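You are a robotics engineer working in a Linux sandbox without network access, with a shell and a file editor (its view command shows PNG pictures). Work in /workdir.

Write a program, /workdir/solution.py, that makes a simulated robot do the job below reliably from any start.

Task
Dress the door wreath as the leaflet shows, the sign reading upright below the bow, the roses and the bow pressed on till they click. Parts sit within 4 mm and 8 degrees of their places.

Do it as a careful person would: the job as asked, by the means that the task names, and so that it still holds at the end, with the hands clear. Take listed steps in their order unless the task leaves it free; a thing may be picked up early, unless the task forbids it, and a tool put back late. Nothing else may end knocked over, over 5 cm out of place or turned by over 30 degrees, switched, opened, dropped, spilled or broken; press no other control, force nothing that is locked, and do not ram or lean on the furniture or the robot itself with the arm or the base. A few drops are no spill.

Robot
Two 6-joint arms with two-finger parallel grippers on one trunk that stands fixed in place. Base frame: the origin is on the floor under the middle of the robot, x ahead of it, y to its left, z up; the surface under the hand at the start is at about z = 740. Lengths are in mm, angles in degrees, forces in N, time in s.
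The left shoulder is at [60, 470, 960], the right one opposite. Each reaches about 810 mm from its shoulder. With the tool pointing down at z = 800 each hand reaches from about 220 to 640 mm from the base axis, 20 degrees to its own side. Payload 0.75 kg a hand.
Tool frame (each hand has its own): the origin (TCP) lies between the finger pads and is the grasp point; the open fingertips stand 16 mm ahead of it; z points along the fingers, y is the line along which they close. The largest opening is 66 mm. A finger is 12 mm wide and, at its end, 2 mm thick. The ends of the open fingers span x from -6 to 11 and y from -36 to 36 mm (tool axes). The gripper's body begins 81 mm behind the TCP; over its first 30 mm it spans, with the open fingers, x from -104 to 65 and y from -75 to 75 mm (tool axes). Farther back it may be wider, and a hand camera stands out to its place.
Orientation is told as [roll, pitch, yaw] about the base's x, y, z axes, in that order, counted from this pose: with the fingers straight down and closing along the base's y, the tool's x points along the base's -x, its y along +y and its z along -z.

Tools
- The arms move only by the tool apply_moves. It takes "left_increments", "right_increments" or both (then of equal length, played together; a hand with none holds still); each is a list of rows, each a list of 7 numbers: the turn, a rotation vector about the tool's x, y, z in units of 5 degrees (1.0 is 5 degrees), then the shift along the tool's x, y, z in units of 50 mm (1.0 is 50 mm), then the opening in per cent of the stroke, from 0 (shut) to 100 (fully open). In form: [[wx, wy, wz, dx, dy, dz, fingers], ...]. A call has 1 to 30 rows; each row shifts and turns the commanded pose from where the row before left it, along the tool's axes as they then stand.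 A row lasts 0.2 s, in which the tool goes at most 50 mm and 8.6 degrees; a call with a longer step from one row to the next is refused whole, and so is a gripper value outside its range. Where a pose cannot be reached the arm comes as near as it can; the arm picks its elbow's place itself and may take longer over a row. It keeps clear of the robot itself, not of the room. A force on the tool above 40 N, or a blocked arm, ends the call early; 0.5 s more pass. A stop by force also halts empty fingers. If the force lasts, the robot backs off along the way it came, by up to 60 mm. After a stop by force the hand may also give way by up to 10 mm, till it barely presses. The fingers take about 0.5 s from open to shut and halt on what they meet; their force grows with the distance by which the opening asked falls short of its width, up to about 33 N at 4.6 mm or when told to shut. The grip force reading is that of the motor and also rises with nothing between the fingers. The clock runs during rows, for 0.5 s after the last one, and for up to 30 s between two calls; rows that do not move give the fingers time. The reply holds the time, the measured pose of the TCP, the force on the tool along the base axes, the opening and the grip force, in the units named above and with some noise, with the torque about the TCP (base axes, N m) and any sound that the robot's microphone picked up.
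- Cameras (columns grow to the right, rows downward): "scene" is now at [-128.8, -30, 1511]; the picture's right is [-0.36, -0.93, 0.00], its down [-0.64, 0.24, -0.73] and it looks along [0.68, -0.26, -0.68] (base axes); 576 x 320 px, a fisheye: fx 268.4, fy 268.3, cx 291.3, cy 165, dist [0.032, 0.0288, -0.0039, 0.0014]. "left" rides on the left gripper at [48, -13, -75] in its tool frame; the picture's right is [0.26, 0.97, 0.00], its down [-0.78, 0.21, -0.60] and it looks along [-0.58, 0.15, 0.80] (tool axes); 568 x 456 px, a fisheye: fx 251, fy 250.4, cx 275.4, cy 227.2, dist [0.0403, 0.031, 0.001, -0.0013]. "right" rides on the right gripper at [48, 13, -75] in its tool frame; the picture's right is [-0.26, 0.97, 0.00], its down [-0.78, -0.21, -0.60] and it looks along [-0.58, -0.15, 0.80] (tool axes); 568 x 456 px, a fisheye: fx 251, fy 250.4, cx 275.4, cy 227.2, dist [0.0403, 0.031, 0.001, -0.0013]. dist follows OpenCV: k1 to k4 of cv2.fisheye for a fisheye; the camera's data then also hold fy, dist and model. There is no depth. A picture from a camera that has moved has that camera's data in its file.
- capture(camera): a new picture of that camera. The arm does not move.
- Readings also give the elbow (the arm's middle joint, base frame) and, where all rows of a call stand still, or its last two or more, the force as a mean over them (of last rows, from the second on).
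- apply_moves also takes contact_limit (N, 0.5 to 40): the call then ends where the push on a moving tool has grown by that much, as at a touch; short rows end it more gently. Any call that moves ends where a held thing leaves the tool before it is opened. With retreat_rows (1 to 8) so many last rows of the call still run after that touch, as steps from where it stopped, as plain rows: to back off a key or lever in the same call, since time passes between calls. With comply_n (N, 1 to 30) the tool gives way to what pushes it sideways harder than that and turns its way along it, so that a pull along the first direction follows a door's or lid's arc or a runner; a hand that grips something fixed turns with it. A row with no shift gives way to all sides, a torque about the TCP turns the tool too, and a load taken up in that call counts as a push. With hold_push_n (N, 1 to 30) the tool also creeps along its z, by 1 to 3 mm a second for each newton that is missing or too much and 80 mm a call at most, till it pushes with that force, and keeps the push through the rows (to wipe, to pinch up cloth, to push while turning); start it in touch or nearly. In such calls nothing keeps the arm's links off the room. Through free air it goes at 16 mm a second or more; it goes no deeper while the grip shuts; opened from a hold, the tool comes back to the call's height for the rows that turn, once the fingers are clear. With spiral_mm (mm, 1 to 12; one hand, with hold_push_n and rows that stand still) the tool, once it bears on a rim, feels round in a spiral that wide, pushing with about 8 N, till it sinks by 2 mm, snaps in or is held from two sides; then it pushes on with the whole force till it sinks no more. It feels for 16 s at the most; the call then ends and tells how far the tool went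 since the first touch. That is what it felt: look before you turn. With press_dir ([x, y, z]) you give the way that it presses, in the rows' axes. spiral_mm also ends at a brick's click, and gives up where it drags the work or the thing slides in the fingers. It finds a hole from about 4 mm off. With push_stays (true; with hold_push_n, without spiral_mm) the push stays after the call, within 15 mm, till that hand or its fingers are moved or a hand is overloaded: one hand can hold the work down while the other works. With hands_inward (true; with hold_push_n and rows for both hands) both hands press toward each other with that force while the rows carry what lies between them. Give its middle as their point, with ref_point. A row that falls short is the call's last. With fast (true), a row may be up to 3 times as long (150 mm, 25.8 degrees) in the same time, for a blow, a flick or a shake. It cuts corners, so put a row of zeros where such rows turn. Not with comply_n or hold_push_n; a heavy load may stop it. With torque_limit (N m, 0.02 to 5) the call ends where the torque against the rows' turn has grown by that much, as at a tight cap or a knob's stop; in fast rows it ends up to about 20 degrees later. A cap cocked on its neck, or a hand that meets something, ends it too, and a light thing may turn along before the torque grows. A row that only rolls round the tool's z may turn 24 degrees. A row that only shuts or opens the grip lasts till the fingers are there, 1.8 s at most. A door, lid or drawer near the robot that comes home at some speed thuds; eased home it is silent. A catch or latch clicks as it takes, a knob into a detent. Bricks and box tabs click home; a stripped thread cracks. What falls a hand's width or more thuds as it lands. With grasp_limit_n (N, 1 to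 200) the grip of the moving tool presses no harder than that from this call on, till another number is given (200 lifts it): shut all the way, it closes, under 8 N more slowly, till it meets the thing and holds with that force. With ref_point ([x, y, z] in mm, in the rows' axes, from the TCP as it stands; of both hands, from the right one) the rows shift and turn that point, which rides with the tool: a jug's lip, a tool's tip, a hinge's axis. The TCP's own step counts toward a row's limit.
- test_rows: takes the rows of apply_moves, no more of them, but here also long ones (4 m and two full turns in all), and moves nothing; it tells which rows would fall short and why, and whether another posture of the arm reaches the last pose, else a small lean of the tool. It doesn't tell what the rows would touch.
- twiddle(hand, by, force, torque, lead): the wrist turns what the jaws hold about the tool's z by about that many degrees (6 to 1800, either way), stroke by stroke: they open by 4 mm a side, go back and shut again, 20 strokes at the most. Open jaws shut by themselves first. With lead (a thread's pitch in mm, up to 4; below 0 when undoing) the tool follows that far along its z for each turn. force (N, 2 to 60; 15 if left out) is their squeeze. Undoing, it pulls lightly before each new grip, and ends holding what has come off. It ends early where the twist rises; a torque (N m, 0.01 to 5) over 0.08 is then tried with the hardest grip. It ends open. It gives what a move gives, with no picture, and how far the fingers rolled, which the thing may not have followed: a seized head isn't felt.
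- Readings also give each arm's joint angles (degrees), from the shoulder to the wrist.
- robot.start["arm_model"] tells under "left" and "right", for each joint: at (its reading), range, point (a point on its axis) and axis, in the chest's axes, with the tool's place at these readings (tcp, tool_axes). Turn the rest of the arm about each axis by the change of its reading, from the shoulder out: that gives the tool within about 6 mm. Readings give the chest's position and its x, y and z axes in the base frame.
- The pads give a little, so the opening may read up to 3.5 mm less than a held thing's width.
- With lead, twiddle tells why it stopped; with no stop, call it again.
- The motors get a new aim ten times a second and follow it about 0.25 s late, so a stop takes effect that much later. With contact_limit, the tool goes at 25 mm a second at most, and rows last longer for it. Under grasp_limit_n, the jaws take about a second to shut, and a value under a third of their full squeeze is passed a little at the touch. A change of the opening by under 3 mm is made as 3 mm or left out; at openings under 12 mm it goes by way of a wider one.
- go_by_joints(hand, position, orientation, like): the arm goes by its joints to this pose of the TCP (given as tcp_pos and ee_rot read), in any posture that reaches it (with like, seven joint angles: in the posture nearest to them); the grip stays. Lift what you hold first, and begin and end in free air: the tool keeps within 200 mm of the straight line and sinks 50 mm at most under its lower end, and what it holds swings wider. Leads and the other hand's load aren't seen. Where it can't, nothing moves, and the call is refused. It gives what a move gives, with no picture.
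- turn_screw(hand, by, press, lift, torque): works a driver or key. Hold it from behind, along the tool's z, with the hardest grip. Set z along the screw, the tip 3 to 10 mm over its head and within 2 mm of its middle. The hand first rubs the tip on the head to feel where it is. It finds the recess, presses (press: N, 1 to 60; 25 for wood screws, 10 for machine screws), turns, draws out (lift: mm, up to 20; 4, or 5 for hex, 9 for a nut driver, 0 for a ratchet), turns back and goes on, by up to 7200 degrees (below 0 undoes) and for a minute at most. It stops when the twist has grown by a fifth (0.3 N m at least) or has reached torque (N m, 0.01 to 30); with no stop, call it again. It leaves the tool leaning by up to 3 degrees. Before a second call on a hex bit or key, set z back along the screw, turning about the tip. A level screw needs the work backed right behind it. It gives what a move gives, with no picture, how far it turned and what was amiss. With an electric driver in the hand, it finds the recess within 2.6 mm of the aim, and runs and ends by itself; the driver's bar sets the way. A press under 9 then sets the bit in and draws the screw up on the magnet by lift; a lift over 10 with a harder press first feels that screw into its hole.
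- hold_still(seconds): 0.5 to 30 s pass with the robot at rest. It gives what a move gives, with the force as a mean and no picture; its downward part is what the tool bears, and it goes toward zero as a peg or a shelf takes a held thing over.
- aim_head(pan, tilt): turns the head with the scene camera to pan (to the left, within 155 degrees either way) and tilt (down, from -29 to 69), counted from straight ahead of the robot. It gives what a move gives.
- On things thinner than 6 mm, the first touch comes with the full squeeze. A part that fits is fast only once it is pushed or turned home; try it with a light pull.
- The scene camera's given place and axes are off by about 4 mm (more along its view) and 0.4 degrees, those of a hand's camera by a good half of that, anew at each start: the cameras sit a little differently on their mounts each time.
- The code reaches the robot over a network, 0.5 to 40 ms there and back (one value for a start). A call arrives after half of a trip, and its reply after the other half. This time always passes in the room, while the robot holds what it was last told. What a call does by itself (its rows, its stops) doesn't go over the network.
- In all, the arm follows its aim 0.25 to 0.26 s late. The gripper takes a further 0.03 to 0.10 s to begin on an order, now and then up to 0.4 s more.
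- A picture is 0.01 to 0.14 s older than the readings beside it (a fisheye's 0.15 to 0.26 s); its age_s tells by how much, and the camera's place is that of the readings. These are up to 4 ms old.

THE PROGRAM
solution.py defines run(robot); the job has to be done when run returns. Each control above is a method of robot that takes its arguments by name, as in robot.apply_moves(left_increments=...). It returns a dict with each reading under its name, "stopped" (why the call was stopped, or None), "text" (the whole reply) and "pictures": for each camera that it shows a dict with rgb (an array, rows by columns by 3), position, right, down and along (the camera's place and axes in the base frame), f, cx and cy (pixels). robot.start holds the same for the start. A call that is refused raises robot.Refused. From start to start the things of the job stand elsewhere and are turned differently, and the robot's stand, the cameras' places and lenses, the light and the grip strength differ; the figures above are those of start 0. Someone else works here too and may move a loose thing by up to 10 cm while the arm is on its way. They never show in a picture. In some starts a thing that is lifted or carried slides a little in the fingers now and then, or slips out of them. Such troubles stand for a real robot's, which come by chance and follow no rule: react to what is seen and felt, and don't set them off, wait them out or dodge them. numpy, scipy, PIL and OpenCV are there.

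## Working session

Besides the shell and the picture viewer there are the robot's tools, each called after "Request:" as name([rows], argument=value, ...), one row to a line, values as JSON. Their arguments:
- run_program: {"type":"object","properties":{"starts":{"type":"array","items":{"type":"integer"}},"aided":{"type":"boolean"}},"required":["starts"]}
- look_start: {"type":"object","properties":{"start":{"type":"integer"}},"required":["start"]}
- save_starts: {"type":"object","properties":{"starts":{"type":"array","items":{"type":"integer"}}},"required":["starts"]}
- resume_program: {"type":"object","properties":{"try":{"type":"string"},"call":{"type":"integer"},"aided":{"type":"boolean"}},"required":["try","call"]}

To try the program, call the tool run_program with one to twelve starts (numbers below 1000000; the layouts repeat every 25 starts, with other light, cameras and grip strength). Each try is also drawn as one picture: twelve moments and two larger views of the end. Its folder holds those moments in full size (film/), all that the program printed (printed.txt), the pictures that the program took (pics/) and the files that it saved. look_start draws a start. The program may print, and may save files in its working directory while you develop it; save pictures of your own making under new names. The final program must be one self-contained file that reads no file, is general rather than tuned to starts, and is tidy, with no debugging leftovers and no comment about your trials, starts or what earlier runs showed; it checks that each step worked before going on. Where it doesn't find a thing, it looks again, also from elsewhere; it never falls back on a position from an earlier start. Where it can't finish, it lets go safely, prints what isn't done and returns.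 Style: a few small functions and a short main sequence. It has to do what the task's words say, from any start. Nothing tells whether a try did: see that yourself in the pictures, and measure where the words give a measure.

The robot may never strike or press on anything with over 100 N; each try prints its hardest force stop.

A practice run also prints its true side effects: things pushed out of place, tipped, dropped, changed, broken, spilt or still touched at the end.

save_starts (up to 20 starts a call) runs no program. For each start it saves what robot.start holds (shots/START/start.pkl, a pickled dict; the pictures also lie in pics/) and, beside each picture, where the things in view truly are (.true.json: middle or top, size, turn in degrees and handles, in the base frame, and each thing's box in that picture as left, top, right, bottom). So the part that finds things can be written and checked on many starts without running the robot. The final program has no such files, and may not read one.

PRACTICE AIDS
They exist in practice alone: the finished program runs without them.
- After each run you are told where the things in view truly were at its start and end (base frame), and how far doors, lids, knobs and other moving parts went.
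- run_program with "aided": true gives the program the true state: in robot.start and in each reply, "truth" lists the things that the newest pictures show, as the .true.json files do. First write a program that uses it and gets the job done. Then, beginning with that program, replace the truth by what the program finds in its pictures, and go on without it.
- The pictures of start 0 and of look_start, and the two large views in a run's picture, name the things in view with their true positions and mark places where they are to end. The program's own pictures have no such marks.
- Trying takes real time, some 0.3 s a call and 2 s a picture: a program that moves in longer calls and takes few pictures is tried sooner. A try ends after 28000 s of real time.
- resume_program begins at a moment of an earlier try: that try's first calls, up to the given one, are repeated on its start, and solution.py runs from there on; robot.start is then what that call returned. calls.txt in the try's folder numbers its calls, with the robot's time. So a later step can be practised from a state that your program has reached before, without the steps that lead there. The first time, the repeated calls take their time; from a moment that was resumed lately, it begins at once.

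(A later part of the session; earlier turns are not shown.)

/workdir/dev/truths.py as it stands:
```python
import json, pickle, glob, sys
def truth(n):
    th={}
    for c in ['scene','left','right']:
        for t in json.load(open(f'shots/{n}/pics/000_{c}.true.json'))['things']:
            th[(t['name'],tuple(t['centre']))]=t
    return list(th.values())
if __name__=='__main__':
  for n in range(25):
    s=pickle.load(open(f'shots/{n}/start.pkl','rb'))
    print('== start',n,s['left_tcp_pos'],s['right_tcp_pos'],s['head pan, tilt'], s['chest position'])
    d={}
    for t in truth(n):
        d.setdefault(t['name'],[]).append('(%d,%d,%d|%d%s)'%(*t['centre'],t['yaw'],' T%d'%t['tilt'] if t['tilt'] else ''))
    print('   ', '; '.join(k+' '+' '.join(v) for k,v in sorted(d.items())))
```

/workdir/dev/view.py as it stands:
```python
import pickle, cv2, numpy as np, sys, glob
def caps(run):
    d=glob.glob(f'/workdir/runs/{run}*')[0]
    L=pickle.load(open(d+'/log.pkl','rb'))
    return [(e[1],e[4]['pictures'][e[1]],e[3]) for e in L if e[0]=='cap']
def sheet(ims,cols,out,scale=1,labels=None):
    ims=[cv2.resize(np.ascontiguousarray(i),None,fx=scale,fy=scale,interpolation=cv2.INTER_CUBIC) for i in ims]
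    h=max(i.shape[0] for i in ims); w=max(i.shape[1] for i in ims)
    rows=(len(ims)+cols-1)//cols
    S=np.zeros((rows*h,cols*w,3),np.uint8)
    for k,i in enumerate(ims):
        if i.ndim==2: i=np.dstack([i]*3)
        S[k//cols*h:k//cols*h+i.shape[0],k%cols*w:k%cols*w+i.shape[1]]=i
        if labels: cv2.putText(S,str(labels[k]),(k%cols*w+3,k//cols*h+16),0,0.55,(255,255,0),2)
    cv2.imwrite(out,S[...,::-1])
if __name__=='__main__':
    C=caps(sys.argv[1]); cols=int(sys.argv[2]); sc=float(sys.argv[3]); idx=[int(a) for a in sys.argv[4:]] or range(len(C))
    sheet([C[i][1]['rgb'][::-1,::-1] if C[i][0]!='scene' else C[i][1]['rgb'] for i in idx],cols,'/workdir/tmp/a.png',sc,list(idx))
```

```bash
cd /workdir; cat dev/src/g_plan.py dev/src/h_bench.py
```

```text
# ---------------------------------------------------------------- planning

SPINS, TILTS, HOVER = np.arange(0, 360, 6), np.arange(-140, 141, 5), 32
EASY, FAIR, HARD = 3, 8, 16  # bounds of strain
ON_ITS_SIDE = turn("y", 80)  # as far as one grasp can right a rose that lies on its face


def grasps(kind):
    """Tool poses in a part's frame, by the direction and the amount of the hand's lean."""
    points = np.c_[5 + 0.12 * np.clip(TILTS, -45, 45) * (not kind.depth), 0 * TILTS, 16 - kind.depth + 0 * TILTS]
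    return leaning(kind.pinch * UP, SPINS[:, None], TILTS) @ shift(-points)


def opening(kind):
    return min(kind.width + (14 if kind.grip < 10 else 20), 66)


def hand_points(width):
    """Points that outline the fingers, the camera and the gripper's body."""
    rim = [(x, y, z) for x in (-104, -60, -20, 20, 65) for y in range(-75, 76, 25) for z in (-81, -111)
           if abs(y) == 75 or x in (-104, 65) or z == -81]
    return np.concatenate(finger_solids(width, 4)[:2] + [box((24, 34), (-width / 2 - 23, width / 2 + 23), (-54,)), rim])


def strain(bench, arm, kind, poses, obstacles):
    """How awkward each tool pose is; infinite where it is out of reach or the hand would hit something."""
    margin, down = np.zeros(poses.shape[:-2]), poses[..., 2, 2] < -0.5
    margin[down] = np.minimum(arm.margin(poses[down]), arm.margin(lifted(poses[down], HOVER)) + 3)
    cost, near = np.full(margin.shape, np.inf), margin > 0.5
    points, q = apply(poses[near], hand_points(opening(kind))), arm.solve(poses[near])
    gap = np.full(len(points), 30.0)
    for x, y, radius, top in obstacles:
        gap = np.minimum(gap, np.maximum(np.hypot(points[..., 0] - x, points[..., 1] - y) - radius, points[..., 2] - top).min(1))
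    low = (points[..., 2] - floor(bench.board, points)).min(1)
    x, y, z = np.moveaxis(apply(inverse(bench.board), points), -1, 0)
    beyond = np.maximum(np.minimum(x - 190 - z / 3, 330 - abs(y)), np.minimum(y - 430, 70 - z)).max(1, initial=0)
    tried = sum(4 * (norm((poses[near] - pose)[:, :3, 3]) < 40) * (norm((poses[near] - pose)[:, :3, :3].reshape(-1, 9)) < 0.6)
                for pose in bench.failed)
    cost[near] = (tried + 4 * np.exp(-margin[near] / 8) + 8 * np.exp(-margin[near] / 1.5) + np.exp(-(q[:, 4] - 12) / 12)
                  + (q[:, 3] / 110) ** 2 + (q[:, 5] / 160) ** 2 + np.minimum(beyond / 15, 3)
                  + np.where((gap > -1) & (low > -1), 6 * np.exp(-gap / 4) + 2 * np.exp(-low / 3), np.inf))
    return cost


def table(bench, arm, kind, pose):
    """Strain of every grasp of a part at a pose."""
    cost, allowed = np.full((len(SPINS), len(TILTS)), np.inf), np.isin(SPINS, kind.spins)
    cost[allowed] = strain(bench, arm, kind, pose @ grasps(kind)[allowed], bench.obstacles(kind, pose))
    return cost + ((TILTS - 30) / 70) ** 2


def onward(bench, arm, kind, goal):
    """Strain of every grasp at a goal, with the part in whichever of its like turns is easiest."""
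    cost = table(bench, arm, kind, goal)
    return np.min([np.roll(cost, angle // 6, 0) for angle in range(0, 360, kind.period)], 0)


def plays(bench, kind, pose):
    """(pose, cost) of the ways in which the fingers may come at a part: askew where it gives, higher where it lies flat."""
    pose = levelled(pose) if tilt_of(pose) < 7 else pose
    pose = lifted(pose, max(0, floor(bench.board, pose[:3, 3]) + 1 + 1.2 * kind.depth - apply(pose, kind.pinch * UP)[2]))
    angles = range(-kind.play, kind.play + 1, 10)
    return [(pose @ shift(kind.grip * UP, [0, a, b]) @ shift(-kind.grip * UP), (a * a + b * b) / 150) for a in angles for b in angles]


def distrust(reach, grasp):
    """Extra strain of taking a part straight to its seat where the fingers came at it much askew."""
    return HARD * (norm(rotvec(inverse(reach) @ grasp)) > 16)


def best_grasp(bench, kind, pose, goals):
    """(arm, tool pose in the part's frame, grasp, strain) of the easiest way to take a part to one of the (goal, cost)."""
    options = [(None, None, None, np.inf)]
    for arm in bench.arms:
        takings = [(inverse(pose) @ aim, table(bench, arm, kind, aim) + extra) for aim, extra in plays(bench, kind, pose)]
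        if min(cost.min() for _, cost in takings) < np.inf:
            first, *others = [onward(bench, arm, kind, goal) + extra for goal, extra in goals]
            for askew, cost in takings:
                cost += np.min([first + distrust(askew, np.eye(4)), *others], 0)
                grasp = grasps(kind).reshape(-1, 4, 4)[cost.argmin()]
                options.append((arm, askew @ grasp, grasp, cost.min()))
    return min(options, key=lambda option: option[-1])


def best_goal(bench, arm, goals):
    """(index, turn about its axis, strain) of the goal that is easiest for the part as it lies in the fingers."""
    turns = turn("z", np.arange(0, 360, arm.load.period))
    costs = np.array([strain(bench, arm, arm.load, goal @ turns @ inverse(arm.held), bench.obstacles(arm.load, goal)) + extra
                      for goal, extra in goals])
    index, like = np.unravel_index(costs.argmin(), costs.shape)
    return index, turns[like], costs.min()


def resting_places(bench, kind, attitude, near, count, keep_off=()):
    """Poses on free patches of the board near a place, for a part in an attitude and turned in various ways."""
    places = grid([20, 0, 0], BOARD_HALF - kind.radius // 2 - [40, 20], 15).reshape(-1, 3)
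    places, centre, poses = apply(bench.board, places), bench.ring[:3, 3] - (DISC - BOARD) * UP, []
    places = np.array([*places[norm(places - centre) > 100]] + [centre] * (kind is ROSETTE))
    obstacles = np.array([*bench.obstacles(kind, attitude, np.inf), *keep_off, *bench.blocked])
    lowest = apply(attitude, np.concatenate(kind.solids))[:, 2].min()
    centred = shift(-middle_of(kind, attitude) * [1, 1, 0] - lowest * UP) @ attitude
    for turned in turn("z", np.arange(0, 360 if tilt_of(attitude) > 10 else kind.period, 30)) @ centred:
        room = np.min([gaps(places + [x, y, 0], obstacles) - radius for x, y, radius, _ in cylinders([(kind, turned)])], 0)
        cost = np.where(room > 8, norm(places - near) - 3 * np.minimum(room, 30), np.inf)
        for _ in range(count):
            if np.isfinite(cost.min()):
                poses.append(shift(places[cost.argmin()]) @ turned)
                cost[norm(places - places[cost.argmin()]) < 80] = np.inf
    return poses


def stopovers(bench, kind, attitude, pose, seat):
    """(resting place, cost of going on from there to a seat), near the middle and near the part's present pose."""
    bringing = [onward(bench, arm, kind, seat) for arm in bench.arms]
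    nears = np.array([330, seat[1, 3] / 3, BOARD]), pose[:3, 3] * [0.8, 1, 1]
    return [(place, 2 + min(HARD, *((table(bench, arm, kind, place) + cost).min() for arm, cost in zip(bench.arms, bringing))))
            for near in nears for place in resting_places(bench, kind, attitude, near, 3)]


# --------------------------------------------------------------- the work bench

BOARD_PINS = [(x, y) for x in (-130, -45, 40) for y in (-190, -275, -360)] + [(133, -297)]
BATTENS = [(x, y) for x in range(-140, -89, 10) for y in (205, 325)]


class Bench:
    """What is known of the board, the ring, the parts on it and the loose parts."""

    def __init__(self, robot):
        self.robot, self.arms = robot, [Arm(robot, "right"), Arm(robot, "left")]
        self.board, self.ring, self.placed, self.sightings = None, None, [], []
        self.blocked, self.failed, self.misses = [], [], 0  # resting places, grasps and aims that did not work
        self.released = {}  # where a part of each kind last left the fingers

    def nearest_arm(self, place):
        return min(self.arms, key=lambda arm: norm(arm.shoulder - place))

    def use(self, arm):
        """Send the other arm out of this one's way."""
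        for other in self.arms:
            if other is not arm:
                other.home()
        return arm

    def seat(self, kind, pegs):
        return self.ring @ seat_on_ring(kind, pegs)

    def missing(self, kind):
        return len(kind.seats) - sum(other is kind for other, _ in self.placed)

    def pinned(self, pegs):
        """Whether something has clicked onto these pegs."""
        return any(kind.clicks and others[0] in pegs for kind, others in self.placed)

    def on_ring(self):
        return [(kind, self.seat(kind, pegs)) for kind, pegs in self.placed]

    def candidates(self, kind):
        """(rough pose, score) of what looks like a loose part of a kind, the surest first."""
        return sorted(((pose, score) for other, pose, score in self.sightings if other is kind), key=lambda found: -found[1])

    def loose(self):
        return [(kind, pose) for kind in LEAFLET_ORDER for pose, score in self.candidates(kind)[:self.missing(kind)] if score > SURE]

    def forget(self, kind, pose):
        self.sightings = [seen for seen in self.sightings if not same_part(kind, pose, *seen[:2])]

    def take(self, kind, pose):
        """A part has been picked up, from the table or off the ring."""
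        self.forget(kind, pose)
        self.placed = [entry for entry, part in zip(self.placed, self.on_ring()) if not same_part(kind, pose, *part)]

    def obstacles(self, kind, pose, within=200):
        """Cylinders around all else that stands near a part."""
        others = [part for part in self.loose() + self.on_ring() if not same_part(kind, pose, *part)]
        fixed = [(self.ring, PEGS, 3, PEG_TOP), (self.board, np.array(BOARD_PINS + BATTENS) @ np.eye(2, 3), 3, BOARD + 8)]
        fixed += [(self.ring, 100 * heading(np.arange(0, 360, 15)), 22, DISC - 4)] * (kind is not VINE)
        rows = np.concatenate([cylinders(others)] + [[[x, y, radius, top] for x, y, _ in apply(frame, points)]
                                                     for frame, points, radius, top in fixed])
        return rows[norm(rows[:, :2] - pose[:2, 3]) < within]

    def plausibility(self, kind, places):
        """Less than one on the ring and beyond the board's left, near and far edges, where other things are."""
        x, y, _ = np.moveaxis(apply(inverse(self.board), places), -1, 0)
        on_ring = abs(norm((places - self.ring[:3, 3])[..., :2]) - 100) < 45
        return np.where(on_ring | (x > 190) & (y > -230) | (y > 420) | (x < -190), 0.45 if kind is ROSETTE else 0.5, 1)

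    def note(self, arm, views):
        """Take in what an arm's survey shows."""
        self.follow_ring(views, whole=True)
        region = grid(self.board[:3, 3] + [30, -270 * arm.side, 0], (300, 380))
        found = spot(views, region, self.plausibility, {kind: self.missing(kind) for kind in LEAFLET_ORDER}, self.on_ring())
        self.sightings = found + [(kind, pose, score) for kind, pose, score in self.sightings
                                  if arm.side * (pose[1, 3] - self.board[1, 3]) > 40
                                  and not any(same_part(kind, pose, *seen[:2]) for seen in found)]
        TRACE("note", arm.name, [(k.name[:3], *middle_of(k, p)[:2].round().astype(int).tolist(), round(float(s), 2)) for k, p, s in found if s > SURE])

    def survey(self, arm, attempt=0):
        middle = self.board[:3, 3] + 10 * UP + 40 * min(attempt, 1) * heading(140 * attempt)
        self.note(arm, survey_views(self.use(arm), middle))

    def marks(self):
        """Solids on the ring, and the feature of each; of the loop only the eye stays put."""
        covered = {peg for _, pegs in self.placed for peg in pegs}
        marks = [(solid + PEGS[peg], whiteness) for peg in range(8) if peg not in covered for solid in PEG.solids]
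        return tuple(zip(*marks, *((apply(seat_on_ring(kind, pegs), solid), kind.feature) for kind, pegs in self.placed
                                   for solid in kind.solids[:1 if kind is LOOP else None])))

    def follow_ring(self, views, whole=False):
        """Fit the ring's pose to the views and tell whether it fits; views of the whole ring also show where it has gone."""
        marks = self.marks()

        def tried(place, yaw):
            return refine(views, *marks, shift([*place[:2], DISC]) @ turn("z", yaw), [5, 5, 1, 0.3, 0.3, 3], (12, 8, 5, 3, 3))

        pose, score = tried(self.ring[:3, 3], yaw_of(self.ring))
        if whole and score < SURE:
            place = ring_centre(views, self.ring[:3, 3], 150)[0]
            pose, score = best([(pose, score + 0.03)] + [tried(place, yaw_of(self.ring) + angle) for angle in range(-21, 22, 7)])
        TRACE("ring", round(score, 2), pose[:3, 3], round(yaw_of(pose), 1), (pose - self.ring)[:3, 3], ring=pose, draw=(views[-1:], marks[0], pose))
        if score > LIKELY:
            self.ring = top_first(views, pose) if whole and not self.placed else pose
        return score > LIKELY

    def find_ring(self, arm):
        if not self.follow_ring(close_views(arm, self.ring[:3, 3], 230), whole=True):
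            raise Trouble("the ring is not in sight")

    def mask(self, views, kinds):
        """Leave the parts of some kinds that are on the ring out of what the views show."""
        for view, (kind, pose) in product(views, self.on_ring()):
            view.hide(pose, kind.solids * (kind in kinds), 4)

    def inspect(self, kind, guess, arm=None):
        """The pose of a part as close views show it near a guess, or None."""
        near = middle_of(kind, guess)
        arm = self.use(arm or self.nearest_arm(near))
        views = close_views(arm, near, 200 if kind is SIGN else 150)
        self.mask(views, [kind])
        pose, score = recognise(kind, views, near, self.board)
        TRACE("inspect", kind.name, round(score, 2), pose[:3, 3], round(tilt_of(pose)), round(yaw_of(pose)), draw=(views, kind, pose), part=(kind, pose))
        self.forget(kind, guess)
        if score > (FAINT if self.plausibility(kind, pose[:3, 3]) == 1 else LIKELY):
            self.forget(kind, pose)
            self.sightings.append((kind, pose, 1))
            return pose


def same_part(kind, pose, other, other_pose):
    return kind is other and norm((middle_of(kind, pose) - middle_of(kind, other_pose))[:2]) < kind.radius + 10


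def scene_ring(robot):
    """The ring's middle as the head's camera shows it."""
    for pan, tilt in ((0, 48), (25, 40), (-25, 40)):
        robot.aim_head(pan=pan, tilt=tilt)
        robot.hold_still(seconds=0.5)
        centre, score = ring_centre([View(robot.capture(camera="scene")["pictures"]["scene"])], (490, 0), (250, 350))
        TRACE("scene", centre, score)
        if score > 0.08:
            return centre
    raise Trouble("the ring is not in sight")


def calibrate_arms(bench):
    """Calibrate both arms on the ring and bring them into one frame; all is done anew where the ring has been moved."""
    rings, centre = {}, scene_ring(bench.robot)
    for attempt in range(8):
        arm = next(arm for arm in bench.arms if arm not in rings)
        arm.errors, arm.base = np.zeros(15), np.eye(4)
        views = ring_views(arm, centre)
        arm.home()
        errors, ring, scores = calibrate(arm, views, centre)
        before, centre = centre, scene_ring(bench.robot)
        TRACE("calibrate", arm.name, errors, np.round(scores, 2), ring[:3, 3])
        if norm(centre - before) > 8:
            rings = {}
        elif min(scores) > 0.3 - 0.07 * attempt:
            arm.errors, rings[arm] = errors, ring
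        if len(rings) == 2:
            right, left = bench.arms
            pegs_apart = np.rint((yaw_of(rings[left]) - yaw_of(rings[right])) / 45)
            bench.ring, left.base = rings[right], rings[right] @ turn("z", 45 * pegs_apart) @ inverse(rings[left])
            return
    raise Trouble("the arms could not be calibrated on the ring")


def get_bearings(bench):
    """Calibrate the arms and survey the table; tells whether that worked."""
    try:
        for arm in bench.arms:
            arm.home()
        calibrate_arms(bench)
        views = {arm: survey_views(bench.use(arm), bench.ring[:3, 3] - 15 * UP) for arm in bench.arms}
    except Trouble as trouble:
        print(f"Looking round failed: {trouble}.")
        return False
    bench.board = find_board(sum(views.values(), []), bench.ring[:3, 3])
    TRACE("board", bench.board[:3, 3], yaw_of(bench.board))
    for arm in bench.arms:
        bench.note(arm, views[arm])
    return True
```

```bash
cd /workdir; cat dev/src/i_moves.py dev/src/j_main.py dev/src/x_log.py
```

```text
# ---------------------------------------------------------------- handling

SEARCH = [(-1, 0), (-3, 0), (1, 0), (-1, 2), (-1, 0), (-1, -2)]  # mm along and across the line of sight


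def grab(arm, kind, tool):
    """Come down from above a tool pose and close the fingers on a part; the loop's wire is only hemmed in."""
    tips = (5, 0, 16)
    arm.settle(lifted(tool, HOVER), tips, 1.5, 4)
    arm.line(tool, 10, free=False)
    arm.settle(tool, tips, 1.4, 3 if kind.width > 40 else 1.5)
    arm.fingers(kind.width * (kind is WIRE), grasp_limit_n=20 if kind in (SIGN, PEG, LEAF) else 40)
    TRACE("grab", kind.name, arm.width, apply(arm.tool(), tips) - apply(tool, tips), arm.joints)
    if abs(arm.width - kind.width) > 3 + kind.width / 10:
        raise Trouble(f"the fingers did not close on the {kind.name} as they should")


def release(arm, kind):
    """Open the fingers, only a little over a flat part, and rise clear of what they held."""
    arm.fingers(min(arm.width + (14 if kind.clicks else 7), 66))
    arm.load = None
    arm.line(arm.raised(arm.tool(), arm.tool()[2, 3] + HOVER), 10)
    arm.fingers(opening(kind))


def pick(bench, arm, kind, pose, reach, grasp):
    """Take a loose part; reach is the tool's pose in the part's frame, grasp what it is once the part has straightened."""
    bench.failed.append(pose @ reach)
    bench.use(arm).fingers(opening(kind))
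    arm.travel(lifted(pose @ reach, HOVER))
    view = arm.look()
    seen, score = refine([view], kind.solids, kind.feature, pose, [2, 2, 1, 1, 1, 2], (12, 8, 5, 3), shift(middle_of(kind, pose)))
    TRACE("last look", kind.name, round(score, 2), (seen - pose)[:3, 3], draw=([view], kind, seen), part=(kind, seen))
    if score < FAINT:
        raise Trouble(f"the {kind.name} is no longer where it was")
    grab(arm, kind, seen @ reach)
    bench.take(kind, pose)
    arm.load, arm.origin, arm.glances, arm.clicked = kind, seen, [], False
    arm.held = arm.grasped = squeezed(kind, inverse(arm.tool()) @ seen, grasp)
    arm.line(arm.raised(arm.tool(), arm.tool()[2, 3] + HOVER), 10, free=False)
    arm.look()
    bench.failed.pop()


def steer(arm, goal, within=0.8):
    """Bring the held part to a pose through free air."""
    arm.line(goal @ inverse(arm.held), 10)
    arm.settle(goal @ inverse(arm.held), arm.held[:3, 3], within, 2.5 * within)


def above(arm, goal):
    """How far the held part is above a pose."""
    return (arm.tool() @ arm.held - goal)[2, 3]


def sink(arm, goal):
    """Lower the held part toward a pose; how far it stays above it."""
    arm.line(goal @ inverse(arm.held), 5, free=False)
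    return above(arm, goal)


def set_down(bench, arm, goal):
    """Put the held part down; a place at which something is in the way is not tried again."""
    kind = arm.load
    bench.blocked.append([*middle_of(kind, goal)[:2], 30, DISC])
    arm.travel(lifted(goal, HOVER + 15) @ inverse(arm.held))
    arm.look()
    steer(arm, lifted(goal, 8), 1.5)
    if sink(arm, lifted(goal, -1)) < 1.5:
        sink(arm, lifted(goal, -3))
    release(arm, kind)
    bench.blocked.pop()
    bench.sightings.append((kind, goal, 1))


def press_home(arm, seat):
    """Feel for the hole, then press harder and harder till the part clicks; stop where it has missed its peg."""
    arm.seek()
    found = arm.tool()
    TRACE("seek", arm.clicked, (arm.tool() @ arm.held - seat)[:3, 3])
    with suppress(Trouble):
        for force in (13, 18, 23, 28):
            if not arm.clicked and -6 - force / 10 < above(arm, seat) < 6.5:
                arm.press(found, force)
                TRACE("press", force, arm.clicked, (arm.tool() @ arm.held - seat)[:3, 3])
        arm.follow([arm.joints], free=False)
    return arm.clicked


def slide_home(arm, seat):
    """Lower a part that is on its peg's tip; where it catches on the peg's shoulder, feel for the way on."""
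    if arm.load is not SIGN:
        sink(arm, lifted(seat, -0.5))
    for _ in range(3):
        TRACE("slide", (arm.tool() @ arm.held - seat)[:3, 3])
        if above(arm, seat) > 3.5:
            arm.seek()


def approach(bench, arm, local):
    """Go above a tool pose that is given in the ring's frame; a view from there, to which the ring has been fitted."""
    for again in (False, True):
        arm.travel(arm.raised(bench.ring @ local))
        view = arm.look()
        if bench.follow_ring([view]) or again:
            return view
        bench.find_ring(arm)


def thread(bench, arm, pegs, like):
    """Lower the held part onto its pegs. After a miss, aim a little to one side; the loop and the bow need a new grasp then."""
    kind = arm.load
    local, tips = seat_on_ring(kind, pegs) @ like, PEG_TOP - DISC - 11.5 * kind.clicks
    for _ in range(1 if kind in (LOOP, BOW) else 3):
        view = approach(bench, arm, local @ inverse(arm.held))
        steer(arm, lifted(bench.ring @ local, tips + 9), 2)
        bench.follow_ring([view, arm.look()])
        sight = turn("z", bearing((bench.ring @ local - view.pose)[:3, 3]))
        seat = shift(apply(sight, (*SEARCH[bench.misses % len(SEARCH)], 0))) @ bench.ring @ local
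        steer(arm, lifted(seat, tips + 5))
        TRACE("hover", (arm.tool() @ arm.held - seat)[:3, 3], arm.joints.round(), look=arm, pegs=pegs)
        lag = sink(arm, lifted(seat, tips - 9.5 * (not kind.clicks)))
        TRACE("sink", lag)
        if press_home(arm, seat) if kind.clicks else lag < 5.5:
            bench.misses = 0
            return kind.clicks or slide_home(arm, seat)
        bench.misses += 1
        arm.line(lifted(arm.tool(), tips + 9 - above(arm, seat)), 5, free=False)
    raise Trouble(f"the {kind.name} would not go onto its peg")


def put_back(bench, arm):
    """Set the held part down on a free patch, upright if the arm can, or else where it came from."""
    arm.line(arm.raised(arm.tool()), 15, free=False)
    goals = [(arm.origin, 8)] + [(pose, extra) for attitude, extra in ((np.eye(4), 0), (arm.tool() @ arm.held, 5))
                                 for pose in resting_places(bench, arm.load, attitude, arm.shoulder * [7, 0.5, 0.8], 4)]
    index, like, cost = best_goal(bench, arm, goals)
    TRACE("put back", index, round(cost, 1), goals[index][0][:3, 3])
    set_down(bench, arm, goals[index][0] @ like)


def let_go(bench):
    """Set down what a hand still holds, open the fingers and raise the hands."""
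    for arm in bench.arms:
        if arm.load and not arm.holds():
            x, y, _ = middle_of(arm.load, arm.tool() @ arm.held)
            bench.released[arm.load] = [shift(np.array([x, y, DISC]) - arm.load.middle)]
        for _ in range(3):
            if arm.holds() and not arm.clicked:
                with suppress(Trouble):
                    put_back(bench, arm)
        arm.load = None
        with suppress(Trouble):
            arm.fingers(min(arm.width + 20, 66))
            arm.travel(arm.raised(arm.tool()))


def carry(bench, kind, pose, goal_lists):
    """Pick a part up for one of the (goal, cost); later lists of them count only while the earlier ones are a strain.

    The arm, the index of the goal that suits the part as it lies in the fingers, the goal, and the part's turn there."""
    goals, cost = [], np.inf
    for more in filter(None, goal_lists):
        goals += more
        arm, reach, grasp, cost = best_grasp(bench, kind, pose, goals)
        TRACE("plan", kind.name, len(goals), arm and arm.name, round(cost, 1))
        if cost < FAIR:
            break
    if cost == np.inf:
        raise Trouble(f"the {kind.name} is out of reach")
    pick(bench, arm, kind, pose, reach, grasp)
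    index, like, cost = best_goal(bench, arm, [(goals[0][0], distrust(reach, grasp)), *goals[1:]])
    TRACE("goal", index, round(cost, 1))
    if cost == np.inf:
        raise Trouble(f"the {kind.name} lies badly in the fingers")
    return arm, index, goals[index][0], like


def move_aside(bench, kind, guess, keep_off):
    pose = bench.inspect(kind, guess)
    if pose is not None:
        near = bench.nearest_arm(pose[:3, 3]).shoulder * [7, 0.5, 0.8]
        places = ([(goal, 0) for goal in resting_places(bench, kind, attitude, near, 4, keep_off)] for attitude in (np.eye(4), pose))
        arm, _, goal, like = carry(bench, kind, pose, places)
        set_down(bench, arm, goal @ like)


def take_hold(bench, holds, motion=np.eye(4)):
    """Close the fingers on the easiest of some (kind, pose) on the ring, in a way that also suits it after a motion."""
    moved = copy(bench)
    moved.ring = motion @ bench.ring
    costs = [[table(bench, arm, kind, pose) + table(moved, arm, kind, motion @ pose) for kind, pose in holds] for arm in bench.arms]
    side, hold, spin, tilt = np.unravel_index(np.argmin(costs), np.shape(costs))
    arm, (kind, pose) = bench.arms[side], holds[hold]
    TRACE("take hold", kind.name, motion[:3, 3], arm.name, hold, np.min(costs))
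    if np.min(costs) > 2 * HARD:
        raise Trouble(f"the {kind.name} on the ring is out of reach")
    local = inverse(bench.ring) @ pose @ grasps(kind)[spin, tilt]
    bench.failed.append(bench.ring @ local)
    bench.use(arm).fingers(opening(kind))
    approach(bench, arm, local)
    arm.line(lifted(bench.ring @ local, HOVER))
    grab(arm, kind, bench.ring @ local)
    bench.failed.pop()
    return arm, kind


def twist(bench, kind, pegs, angle):
    """Turn a part on its peg back by the angle that it is off."""
    others = copy(bench)
    others.placed = [entry for entry in bench.placed if entry != (kind, pegs)]
    arm, handle = take_hold(others, handles(kind, bench.seat(kind, pegs) @ turn("z", angle), bench.pinned(pegs)))
    bench.ring, seat = others.ring, others.seat(kind, pegs)
    arm.line(seat @ turn("z", -angle) @ inverse(seat) @ arm.tool(), 5, free=False)
    release(arm, handle)


def slide_ring(bench, holds, motion):
    """Move the ring on the board by one of some (kind, pose) on it."""
    arm, handle = take_hold(bench, holds, motion)
    arm.line(motion @ arm.tool(), 6, free=False)
    bench.ring = motion @ bench.ring
    release(arm, handle)
    bench.find_ring(arm)


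def turn_ring(bench):
    """Turn the bare ring by its vine till its top is the far side."""
    for _ in range(8):
        try:
            bench.find_ring(bench.use(bench.nearest_arm(bench.ring[:3, 3])))
            angle = np.clip(wrap(yaw_of(bench.board) - yaw_of(bench.ring)), -50, 50)
            if abs(angle) < 15:
                return
            holds = [(VINE, bench.ring @ turn("z", 45 * peg + 22.5) @ shift(PEGS[0])) for peg in range(8)]
            slide_ring(bench, holds, bench.ring @ turn("z", angle) @ inverse(bench.ring))
        except Trouble as trouble:
            TRACE("TROUBLE", trouble)
            let_go(bench)


def best_pull(bench, toward, reluctance):
    """(peg, step, cylinders swept, loose parts in the way, gain) of the pull that brings the ring nearest to a place."""
    pulls, centre = [(None, None, None, [], 12)], bench.ring[:3, 3]
    for peg, length in product(range(2, 7), range(15, 140, 5)):
        step = length * heading(yaw_of(bench.ring) + 45 * peg)
        sweep = np.array([[*(centre + share * step)[:2], 126, DISC] for share in (0.4, 0.7, 1)])
        x, y, _ = apply(inverse(bench.board), centre + step)
        blockers = [part for part in bench.loose() if (gaps(cylinders([part]), sweep) < cylinders([part])[:, 2]).any()]
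        if x > -75 and abs(y) < 58 and SIGN not in (kind for kind, _ in blockers):
            gain = norm(centre[:2] - toward) - norm((centre + step)[:2] - toward)
            pulls.append((peg, step, sweep, blockers, gain - reluctance * len(blockers)))
    return best(pulls)


def draw_ring(bench, toward, reluctance=40):
    """Slide the ring over the free middle of the board toward a place; loose parts in its way are moved first."""
    for _ in range(3):
        peg, step, sweep, blockers, _ = best_pull(bench, toward, reluctance)
        if peg is None:
            return
        try:
            for kind, pose in blockers:
                move_aside(bench, kind, pose, sweep + [0, 0, 20, 0])
            rose = [(kind, bench.seat(kind, pegs)) for kind, pegs in bench.placed if kind.clicks and peg in pegs]
            slide_ring(bench, rose or [(PEG, bench.ring @ shift(PEGS[peg]))], shift(step))
        except Trouble as trouble:
            TRACE("TROUBLE", trouble)
            let_go(bench)


# ------------------------------------------------------------------ the job

def choices(bench, kind, pegs, attempt):
    """Rough poses of the loose parts of a kind; the nearest to the seat comes first, and another on each new attempt."""
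    poses = [pose for other, pose in bench.loose() if other is kind]
    poses.sort(key=lambda pose: norm((pose - bench.seat(kind, pegs))[:3, 3]))
    first = attempt % max(len(poses), 1)
    return poses[first:] + poses[:first]


def find(bench, kind, pegs, attempt):
    """The pose of a loose part of a kind; both hands look, and from other places, where the first look fails."""
    likely = [bench.nearest_arm(pose[:3, 3]) for pose in choices(bench, kind, pegs, attempt)[:1]]
    for again, arms in enumerate((likely, bench.arms, bench.arms)):
        for arm in arms:
            bench.survey(arm, attempt + again)
        sure = choices(bench, kind, pegs, attempt)
        faint = [pose for pose, _ in bench.candidates(kind)[len(sure):len(sure) + 2 * again]]
        for guess in bench.released.pop(kind, []) + sure + faint:
            pose = bench.inspect(kind, guess)
            if pose is not None:
                return pose
    raise Trouble(f"no loose {kind.name} is in sight")


def bring_within_reach(bench, kind, pegs, attempt):
    """Draw the ring toward the arm on the part's side where the seat is a strain for it."""
    for pose in choices(bench, kind, pegs, attempt)[:1]:
        arm = bench.nearest_arm(pose[:3, 3])
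        costs = {arm: onward(bench, arm, kind, bench.seat(kind, pegs)).min() for arm in bench.arms}
        TRACE("reach", kind.name, pegs, arm.name, list(costs.values()))
        if costs[arm] > EASY:
            draw_ring(bench, (300, -120 * arm.side), 40 if min(costs.values()) < FAIR else 3)


def deliver(bench, kind, pegs, pose):
    """Take a part to its seat, by way of resting places where one grasp does not do.

    The loop creeps round on its peg till the bow is on it, so it is set straight each time just before."""
    for _ in range(4):
        if kind is BOW and mount(bench, LOOP, pegs) and (LOOP, pegs) not in bench.placed:
            break
        seat = bench.seat(kind, pegs)
        attitudes = (np.eye(4), pose) if tilt_of(pose) < 100 else (ON_ITS_SIDE,)
        goal_lists = chain([[(seat, 0)]], (stopovers(bench, kind, attitude, pose, seat) for attitude in attitudes))
        arm, index, goal, like = carry(bench, kind, pose, goal_lists)
        if index == 0:
            thread(bench, arm, pegs, like)
            bench.placed.append((kind, pegs))
            return release(arm, kind)
        set_down(bench, arm, goal @ like)
        pose = bench.inspect(kind, goal @ like)
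        if pose is None:
            break
    raise Trouble(f"the {kind.name} did not get to its peg")


def seen_at_seat(bench, kind, pegs):
    """The pose of a part on its pegs as close views show it, or None; the other hand looks where one fails."""
    middle = middle_of(kind, bench.seat(kind, pegs))
    for arm in sorted(bench.arms, key=lambda arm: norm(arm.tool()[:3, 3] - middle)):
        views = close_views(bench.use(arm), middle, 200 if kind is SIGN else 150)
        bench.follow_ring(views, whole=True)
        bench.mask(views, [] if kind.clicks else [RED, WHITE, BOW])
        seat = bench.seat(kind, pegs)
        starts = [lifted(seat, 10)] + [seat @ turn("z", angle) for angle in (0, -12, 12, -24, 24)]
        pose, score = best(refine(views, kind.solids, kind.feature, start, [1.5, 1.5, 2, 3, 4, 5]) for start in starts)
        TRACE("check", kind.name, round(score, 2), (inverse(seat) @ pose)[:3, 3], round(tilt_of(pose), 1), round(wrap(yaw_of(inverse(seat) @ pose), kind.period), 1), draw=(views, kind, pose), part=(kind, pose), ring=bench.ring)
        if score > LIKELY:
            return pose


def true_up(bench, kind, pegs):
    """Check a part on the ring: put it on anew where it is not down on its peg, and turn it where it is askew."""
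    pinned = bench.pinned(pegs)
    for _ in range(4):
        pose = seen_at_seat(bench, kind, pegs)
        if pose is None:
            bench.placed = [entry for entry in bench.placed if pinned or entry != (kind, pegs)]
            bench.released[kind] = [bench.seat(kind, pegs)]
            raise Trouble(f"the {kind.name} is not seen at its place")
        error = inverse(bench.seat(kind, pegs)) @ pose
        angle = wrap(yaw_of(error), kind.period)
        if not pinned and (norm(error[:3, 3]) > 5 or tilt_of(error) > (15 if kind is LOOP else 3 if kind is SIGN else 7)):
            deliver(bench, kind, pegs, pose)
        elif abs(angle) > (5.5 if kind is BOW else 3 if kind is LOOP and not pinned else 4.5):
            if kind is LOOP and pinned:
                draw_ring(bench, (300, -120 * bench.nearest_arm(pose[:3, 3]).side))
            twist(bench, kind, pegs, angle)
        else:
            return
    raise Trouble(f"the {kind.name} does not lie as it should")


def mount(bench, kind, pegs):
    """Fill one seat or check it, starting anew after whatever goes wrong; what is still amiss then, or None."""
    for attempt in range(8):
        try:
            if (kind, pegs) not in bench.placed:
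                bring_within_reach(bench, kind, pegs, attempt)
                deliver(bench, kind, pegs, find(bench, kind, pegs, attempt))
            if kind not in (RED, WHITE):
                true_up(bench, kind, pegs)
            return None
        except Trouble as trouble:
            TRACE("TROUBLE", trouble)
            amiss = str(trouble)
            let_go(bench)
            if attempt > 0 and bench.pinned(pegs):
                break
    return amiss


def dress(bench, amiss):
    """Put the parts on in the leaflet's order; those that can still turn are checked again at the end."""
    turn_ring(bench)
    draw_ring(bench, (330, 0))
    for kind in (*LEAFLET_ORDER, LOOP, ROSETTE):
        for pegs in kind.seats:
            amiss[kind, pegs] = mount(bench, kind, pegs)
            if (kind, pegs) not in bench.placed:
                return


def run(robot):
    bench = Bench(robot)
    TRACE("bench", bench=bench)
    amiss = {(kind, pegs): "not put on" for kind in LEAFLET_ORDER for pegs in kind.seats}
    if any(get_bearings(bench) for _ in range(3)):
        dress(bench, amiss)
    for arm in bench.arms:
        with suppress(Trouble):
            arm.home()
    for (kind, pegs), reason in amiss.items():
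        if reason:
            print(f"Not done: the {kind.name} on the {PEG_NAMES[pegs[0]]} peg ({reason}).")
    if not any(amiss.values()):
        print("The wreath is dressed.")




# ---- development logging
import pickle, time, traceback, os
LOG=[]; KEEP={}; STATE={'n':0,'truth':[],'img':0,'t0':time.time(),'caps':0}
np.set_printoptions(precision=1,suppress=True,linewidth=250,legacy='1.25') if np.__version__[0]=='2' else np.set_printoptions(precision=1,suppress=True,linewidth=250)
def say(*a): print(f'[{STATE["n"]}]',*a,file=open('notes.txt','a'))
KN={'red rose head':RED,'white rose head':WHITE,'leaf rosette':ROSETTE,'gold bow':BOW,'hanging loop':LOOP,'welcome sign':SIGN}
def tpose(t):
    k=KN[t['name']]; off={BOW:[12,0,0],LOOP:[-31.5,0,0],ROSETTE:[0,4.2,0]}.get(k,[0,0,0]); z=t['foot_top_z'][0]
    return shift([*t['centre'][:2],z])@turn('z',t['yaw']+90)@shift(off)
def crop(view,c,half,solids=(),n=240):
    eye=view.pose[:3,3]; d=np.asarray(c,float)-eye; D=norm(d); d/=D
    r=np.cross(d,[0,0,1.] if eye[2]>300 else [-.7,0,-.7]); r/=norm(r); u=np.cross(r,d); a=np.linspace(-half,half,n)
    uv=view.project(c+a[None,:,None]*r-a[:,None,None]*u).astype(np.float32)
    im=cv2.remap((np.clip(view.colour,0,1)*255).astype(np.uint8),uv,None,cv2.INTER_CUBIC)
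    if len(solids):
        P,N,_=outline(view.project,solids,4.0); ok=sample(view.clear,view.project(P))[0]>.9; Q=P-eye; Q=Q*(D/np.maximum(Q@d,1e-3))[:,None]
        for x,y in zip((Q@r)[ok],(Q@u)[ok]):
            if abs(x)<half and abs(y)<half: cv2.circle(im,(int(round((x+half)/(2*half)*(n-1))),int(round((half-y)/(2*half)*(n-1)))),1,(0,255,255),-1)
    return im
def TRACE(*a,draw=None,ring=None,part=None,look=None,pegs=None,only=True,bench=None):
  if bench: KEEP["bench"]=bench
  if not only: return
  try:
    a=[round(float(x),2) if isinstance(x,(float,np.floating)) else x for x in a]; T=STATE['truth']
    if look is not None and T:
        STATE['spy'].capture(camera=look.name); T=STATE['truth']; R=STATE.get('ring'); b=KEEP['bench']
        if R is not None:
            seat=R@turn('z',45*np.rint((yaw_of(b.ring)-yaw_of(R))/45))@seat_on_ring(look.load,pegs); c=[t for t in T if KN.get(t['name']) is look.load and t['foot_top_z'][0]>790]
            if c: t=min(c,key=lambda t:norm(tpose(t)[:2,3]-seat[:2,3])); a+=['TRUE',(tpose(t)-seat)[:3,3],'tilt',t['tilt'],'yaw',round(wrap(t['yaw']+90-yaw_of(seat),look.load.period))]
    if ring is not None and STATE.get('ring') is not None: a+=['ringerr',(ring-STATE['ring'])[:2,3],round(wrap(yaw_of(ring)-yaw_of(STATE['ring']),45),1)]
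    if part is not None:
        c=[t for t in T if KN.get(t['name']) is part[0]]
        if c: t=min(c,key=lambda t:norm(tpose(t)[:3,3]-part[1][:3,3])); a+=['parterr',(part[1]-tpose(t))[:3,3],'T',t['tilt'],'yaw',round(wrap(yaw_of(part[1])-t['yaw']-90,part[0].period))]
    if draw is not None:
        V,k,P=draw; S=[apply(P,s) for s in getattr(k,'solids',k)]; pts=np.concatenate(S); c=(pts.min(0)+pts.max(0))/2; half=max(50,1.15*norm(pts-c).max())
        os.makedirs('draw',exist_ok=True)
        for v in V[:3]:
            STATE['img']+=1; im=crop(v,c,half,S); cv2.putText(im,f'{STATE["img"]} {a[0]}',(2,12),0,.45,(255,255,0),1); cv2.imwrite(f'draw/{STATE["img"]}.jpg',im[...,::-1])
        a+=[f'#{STATE["img"]}']
    say(*a)
    if a[0]=='TROUBLE': print(STATE['n'],a[1])
  except Exception: say('trace failed',a,traceback.format_exc()[-300:])
class Spy:
    def __init__(s,robot): s.r=robot; s.start=robot.start; s.Refused=robot.Refused
    def __getattr__(s,name):
        def call(**kw):
            assert STATE['n']<KEEP.get('limit',2700),'too many calls'
            r=getattr(s.r,name)(**kw); STATE['n']+=1
            if name=='capture':
                STATE['caps']+=1; STATE['truth']=r.get('truth',[])
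                for t in STATE['truth']:
                    if 'vine' in t['name']: STATE['ring']=shift([*t['centre'][:2],DISC])@turn('z',t['yaw']+90)
            h=[l for l in r['text'].split('\n') if 'heard' in l]
            if h or r['stopped']: say('   >>',h,r['stopped'])
            LOG.append((name,kw,{k:v for k,v in r.items() if k!='pictures'})); return r
        return call
main=run
def run(robot):
    spy=STATE['spy']=Spy(robot); t=time.time()
    try: main(spy)
    except Exception: say(traceback.format_exc()); print(traceback.format_exc()[-600:])
    finally:
        say('real time',time.time()-t,'cpu',time.process_time(),'pictures',STATE['caps'])
        pickle.dump(LOG,open('log.pkl','wb'))
        if 'bench' in KEEP: pickle.dump({a.name:(a.errors,a.base,a.mount) for a in KEEP['bench'].arms},open('cal.pkl','wb'))
```

```bash
cd /workdir; cat tmp/u3.py; cat dev/lib.py; cat tmp/r2.py | head -40; cat tmp/sub.py
```

```text
exec(open('/workdir/tmp/r2.py').read().split("if __name__")[0])
P={}
for n,t,V in pickle.load(open('tmp/C_bow.pkl','rb')):
    if t['tilt']<5: continue
    n=int(n.split('_')[1]); V=[mkview(*p) for p in V]; pose,s=recognise(BOW,V,np.array(t['centre'],float),tboard(n)); P[n]=pose
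    print(n,round(s,2),pose[:3,3],round(tilt_of(pose)),'toward',round(bearing(pose[:3,2])-yaw_of(pose)),'yaw',round(yaw_of(pose)))
    b=layout(n); b.sightings=[]; b.ring=shift([b.board[0,3]-72,b.board[1,3]-40,DISC]); b.placed=[(k,p) for k in LEAFLET_ORDER for p in k.seats if k is not BOW]
    seat=b.seat(BOW,(0,))
    for G in([(seat,0)],[(seat,0)]+stopovers(b,BOW,np.eye(4),pose,seat),[(seat,0)]+stopovers(b,BOW,pose,pose,seat)):
        t0=time.time(); arm,reach,grasp,cost=best_grasp(b,BOW,pose,G); print('  ',len(G),arm and arm.name,round(cost,1),arm and rotvec(inverse(reach)@grasp).round(),round(time.time()-t0))
pickle.dump(P,open('tmp/bows.pkl','wb'))
import sys, glob, pickle, time
sys.path.insert(0,'/workdir/dev')
for f in sorted(glob.glob('/workdir/dev/src/[a-w]_*.py')): exec(compile(open(f).read(),f,'exec'))
TRACE=lambda *a,**k:None
from view import sheet
from truths import truth as truth0
np.set_printoptions(precision=2,suppress=True,linewidth=220)
class Rb:
    def __init__(s,start): s.start=start
def shot(n): return pickle.load(open(f'/workdir/shots/{n}/start.pkl','rb'))
def rgb(v): return (np.clip(v.colour,0,1)*255).astype(np.uint8)
def crop(view,c,half,solids=(),n=300,gamma=1,solids2=()):
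    eye=view.pose[:3,3]; d=np.asarray(c,float)-eye; D=norm(d); d/=D
    r=np.cross(d,[0,0,1.]); r/=norm(r); u=np.cross(r,d); a=np.linspace(-half,half,n)
    uv=view.project(c+a[None,:,None]*r-a[:,None,None]*u).astype(np.float32)
    im=cv2.remap(rgb(view),uv,None,cv2.INTER_CUBIC)
    if gamma!=1: im=(255*(im/255.)**gamma).astype(np.uint8)
    for S,col in((solids,(0,255,255)),(solids2,(255,0,255))):
      if len(S):
        P,N,_=outline(view.project,S,3.0); ok=sample(view.clear,view.project(P))[0]>.9; Q=P-eye; Q=Q*(D/(Q@d))[:,None]
        for x,y,o in zip(Q@r,Q@u,ok): cv2.circle(im,(int(round((x+half)/(2*half)*(n-1))),int(round((half-y)/(2*half)*(n-1)))),1 if o else 0,col,-1)
    return im
def mkview(im,pose,focus,centre,dist,hand=None):
    v=View(dict(rgb=im,f=focus[0],fy=focus[1],cx=centre[0],cy=centre[1],dist=list(dist),position=pose[:3,3],right=pose[:3,0],down=pose[:3,1],along=pose[:3,2]))
    if hand is not None: v.name,v.tool=hand[:2]; v.hide(v.tool,finger_solids(hand[2]),6)
    return v
def data(n,tag='020'):
    o=pickle.load(open(f'/workdir/runs/{tag}_start{n}/views.pkl','rb'))
    return dict(scene=mkview(*o['scene'][0]),truth=o['scene'][1],survey=[mkview(*p) for p,_ in o['survey']],close=[(t,[mkview(*p) for p,_ in V],[x for _,x in V]) for t,V in o['close']])
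def runlog(tag): return pickle.load(open(glob.glob(f'/workdir/runs/{tag}')[0]+'/log.pkl','rb'))
def u8(x): return (np.clip(x,0,1)*255).astype(np.uint8)
KN={'red rose head':RED,'white rose head':WHITE,'leaf rosette':ROSETTE,'gold bow':BOW,'hanging loop':LOOP,'welcome sign':SIGN}
def tpose(t):
    k=KN[t['name']]; off={BOW:[12,0,0],LOOP:[-31.5,0,0],ROSETTE:[0,4.2,0]}.get(k,[0,0,0]); z=t['foot_top_z'][0]
    if k is LOOP and z in(748,739): z+=1
    return shift([*t['centre'][:2],z])@turn('z',t['yaw']+90)@shift(off)
def data2(n,tag='021'):
    o=pickle.load(open(f'/workdir/runs/{tag}_start{n}/views.pkl','rb'))
    T={}
    for a,V in o['survey'].items():
        for p,tr in V:
            for t in tr: T[t['name'],tuple(t['centre'])]=t
    return dict(scene=mkview(*o['scene'][0]),truth=list(T.values()),survey={a:[mkview(*p) for p,_ in V] for a,V in o['survey'].items()},close=[(t,V) for t,V in o['close']],cal=o['cal'],start=o['start'])
def tboard(n):
    b=[t for t in truth0(n%25) if 'board' in t['name']][0]; return shift(b['centre'])@turn('z',b['yaw']+90)
import json, os
class Replay:
    """Views of a finished run by call number (as in notes.txt)."""
    def __init__(s,run,start):
        s.d=glob.glob(f'/workdir/runs/{run:03d}_start{start}')[0]; s.L=pickle.load(open(s.d+'/log.pkl','rb'))
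        F=sorted((f for f in glob.glob(s.d+'/pics/*.png') if '/000_' not in f),key=lambda f:int(os.path.basename(f).split('_')[0]))
        s.files=dict(zip(s.caps(1,99999),F))
        s.arms={a:Arm(Rb(shot(0)),a) for a in('left','right')}
        if os.path.exists(s.d+'/cal.pkl'):
            for a,(e,b,m) in pickle.load(open(s.d+'/cal.pkl','rb')).items(): s.arms[a].errors,s.arms[a].base,s.arms[a].mount=e,b,m
        else:
            for h in pickle.load(open(s.d+'/hand.pkl','rb')): s.arms[h['hand'][0][0][5][0]].errors=h['errors']
            for a,arm in s.arms.items():
                n=[n for n in s.caps(1,200) if s.L[n-1][1]['camera']==a][0]; arm.read(s.L[n-2][2]); arm.mount=inverse(arm.forward(arm.joints))@camera_pose(s.pic(n,a))
    def pic(s,n,a):
        f=s.files[n][:-4]; p=json.load(open(f+'.json')); p['rgb']=cv2.imread(f+'.png')[...,::-1]; return p
    def caps(s,a,b): return [n for n in range(a,min(b,len(s.L))+1) if s.L[n-1][0]=='capture']
    def view(s,n):
        a=s.L[n-1][1]['camera']
        if a=='scene': return View(s.pic(n,a))
        s.arms[a].read(s.L[n-2][2]); return View(s.pic(n,a),s.arms[a])
    def truth(s,n): return s.L[n-1][2].get('truth',[])
    def last(s,n,count=3): return [s.view(c) for c in s.caps(max(1,n-80),n)[-count:]]
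exec(open('/workdir/dev/lib.py').read())
def truepose(t):
    k=KN[t['name']]; p=tpose(t)
    return k,p
def layout(n):
    T=truth0(n); b=Bench.__new__(Bench); b.arms=[Arm(Rb(shot(0)),a) for a in('right','left')]; b.board=tboard(n); b.board[2,3]=BOARD
    r=[t for t in T if 'vine' in t['name']][0]; b.ring=shift([*r['centre'][:2],DISC])@turn('z',r['yaw']+90); b.placed=[]; b.blocked=[]; b.failed=[]; b.misses=0
    b.sightings=[(*truepose(t),1) for t in T if t['name'] in KN]; b.tilts=[t['tilt'] for t in T if t['name'] in KN]; return b
if __name__=='__main__':
  for n in range(25):
    b=layout(n); row=[]
    for (k,p,_),tl in zip(b.sightings,b.tilts):
        c=[min(table(b,a,k,aim).min()+e for aim,e in plays(b,k,p)) for a in b.arms]
        if min(c)>5: row.append(f'{k.name[:3]}{p[:2,3].round()} yaw{yaw_of(p):.0f} T{tl} {min(c):.1f}')
    print(n,len(b.sightings),'board',b.board[:2,3],'ring',b.ring[:2,3],row)
def sub(f,a,b,n=1):
    s=open('/workdir/dev/src/'+f).read(); assert a in s,(f,a); open('/workdir/dev/src/'+f,'w').write(s.replace(a,b) if n==0 else s.replace(a,b,n))
def between(f,a,b,new):
    s=open('/workdir/dev/src/'+f).read(); i=s.index(a); j=s.index(b,i) if b else len(s); open('/workdir/dev/src/'+f,'w').write(s[:i]+new+s[j:])
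```

Request:
look_start(start=22)

```text
time_s: 0.0
left_tcp_pos: [329.8, 125.5, 1014.7]
left_ee_rot: [0.8, 0.5, -0.2]
left_wrist_force: [-0.1, 0.7, 0.2]
left_wrist_torque: [-0.07, -0.03, -0.02]
left_gripper_width: 65.9
left_grip_force: 0.0
left_joint angles: [51.9, 16.3, 0.0, 76.9, 0.0, 87.8, 51.6]
left_elbow: [146.9, 359.0, 1230.9]
right_tcp_pos: [317.9, -153.7, 1018.4]
right_ee_rot: [-0.6, 0.3, 0.2]
right_wrist_force: [0.4, 0.5, -0.2]
right_wrist_torque: [-0.02, 0.0, 0.01]
right_gripper_width: 65.9
right_grip_force: 0.0
right_joint angles: [50.9, 10.2, 0.0, 84.9, -0.1, 85.7, 50.6]
right_elbow: [131.0, -383.1, 1245.0]
chest position: [-0.0, -0.1, 960.0]
chest axes: [[1.0, 0.0, 0.0], [0.0, 1.0, 0.0], [0.0, 0.0, 1.0]]
head pan, tilt: [10.9, 68.8]
pictures: runs/034_start22/pics/000_scene.png, runs/034_start22/pics/000_right.png, runs/034_start22/pics/000_left.png
```

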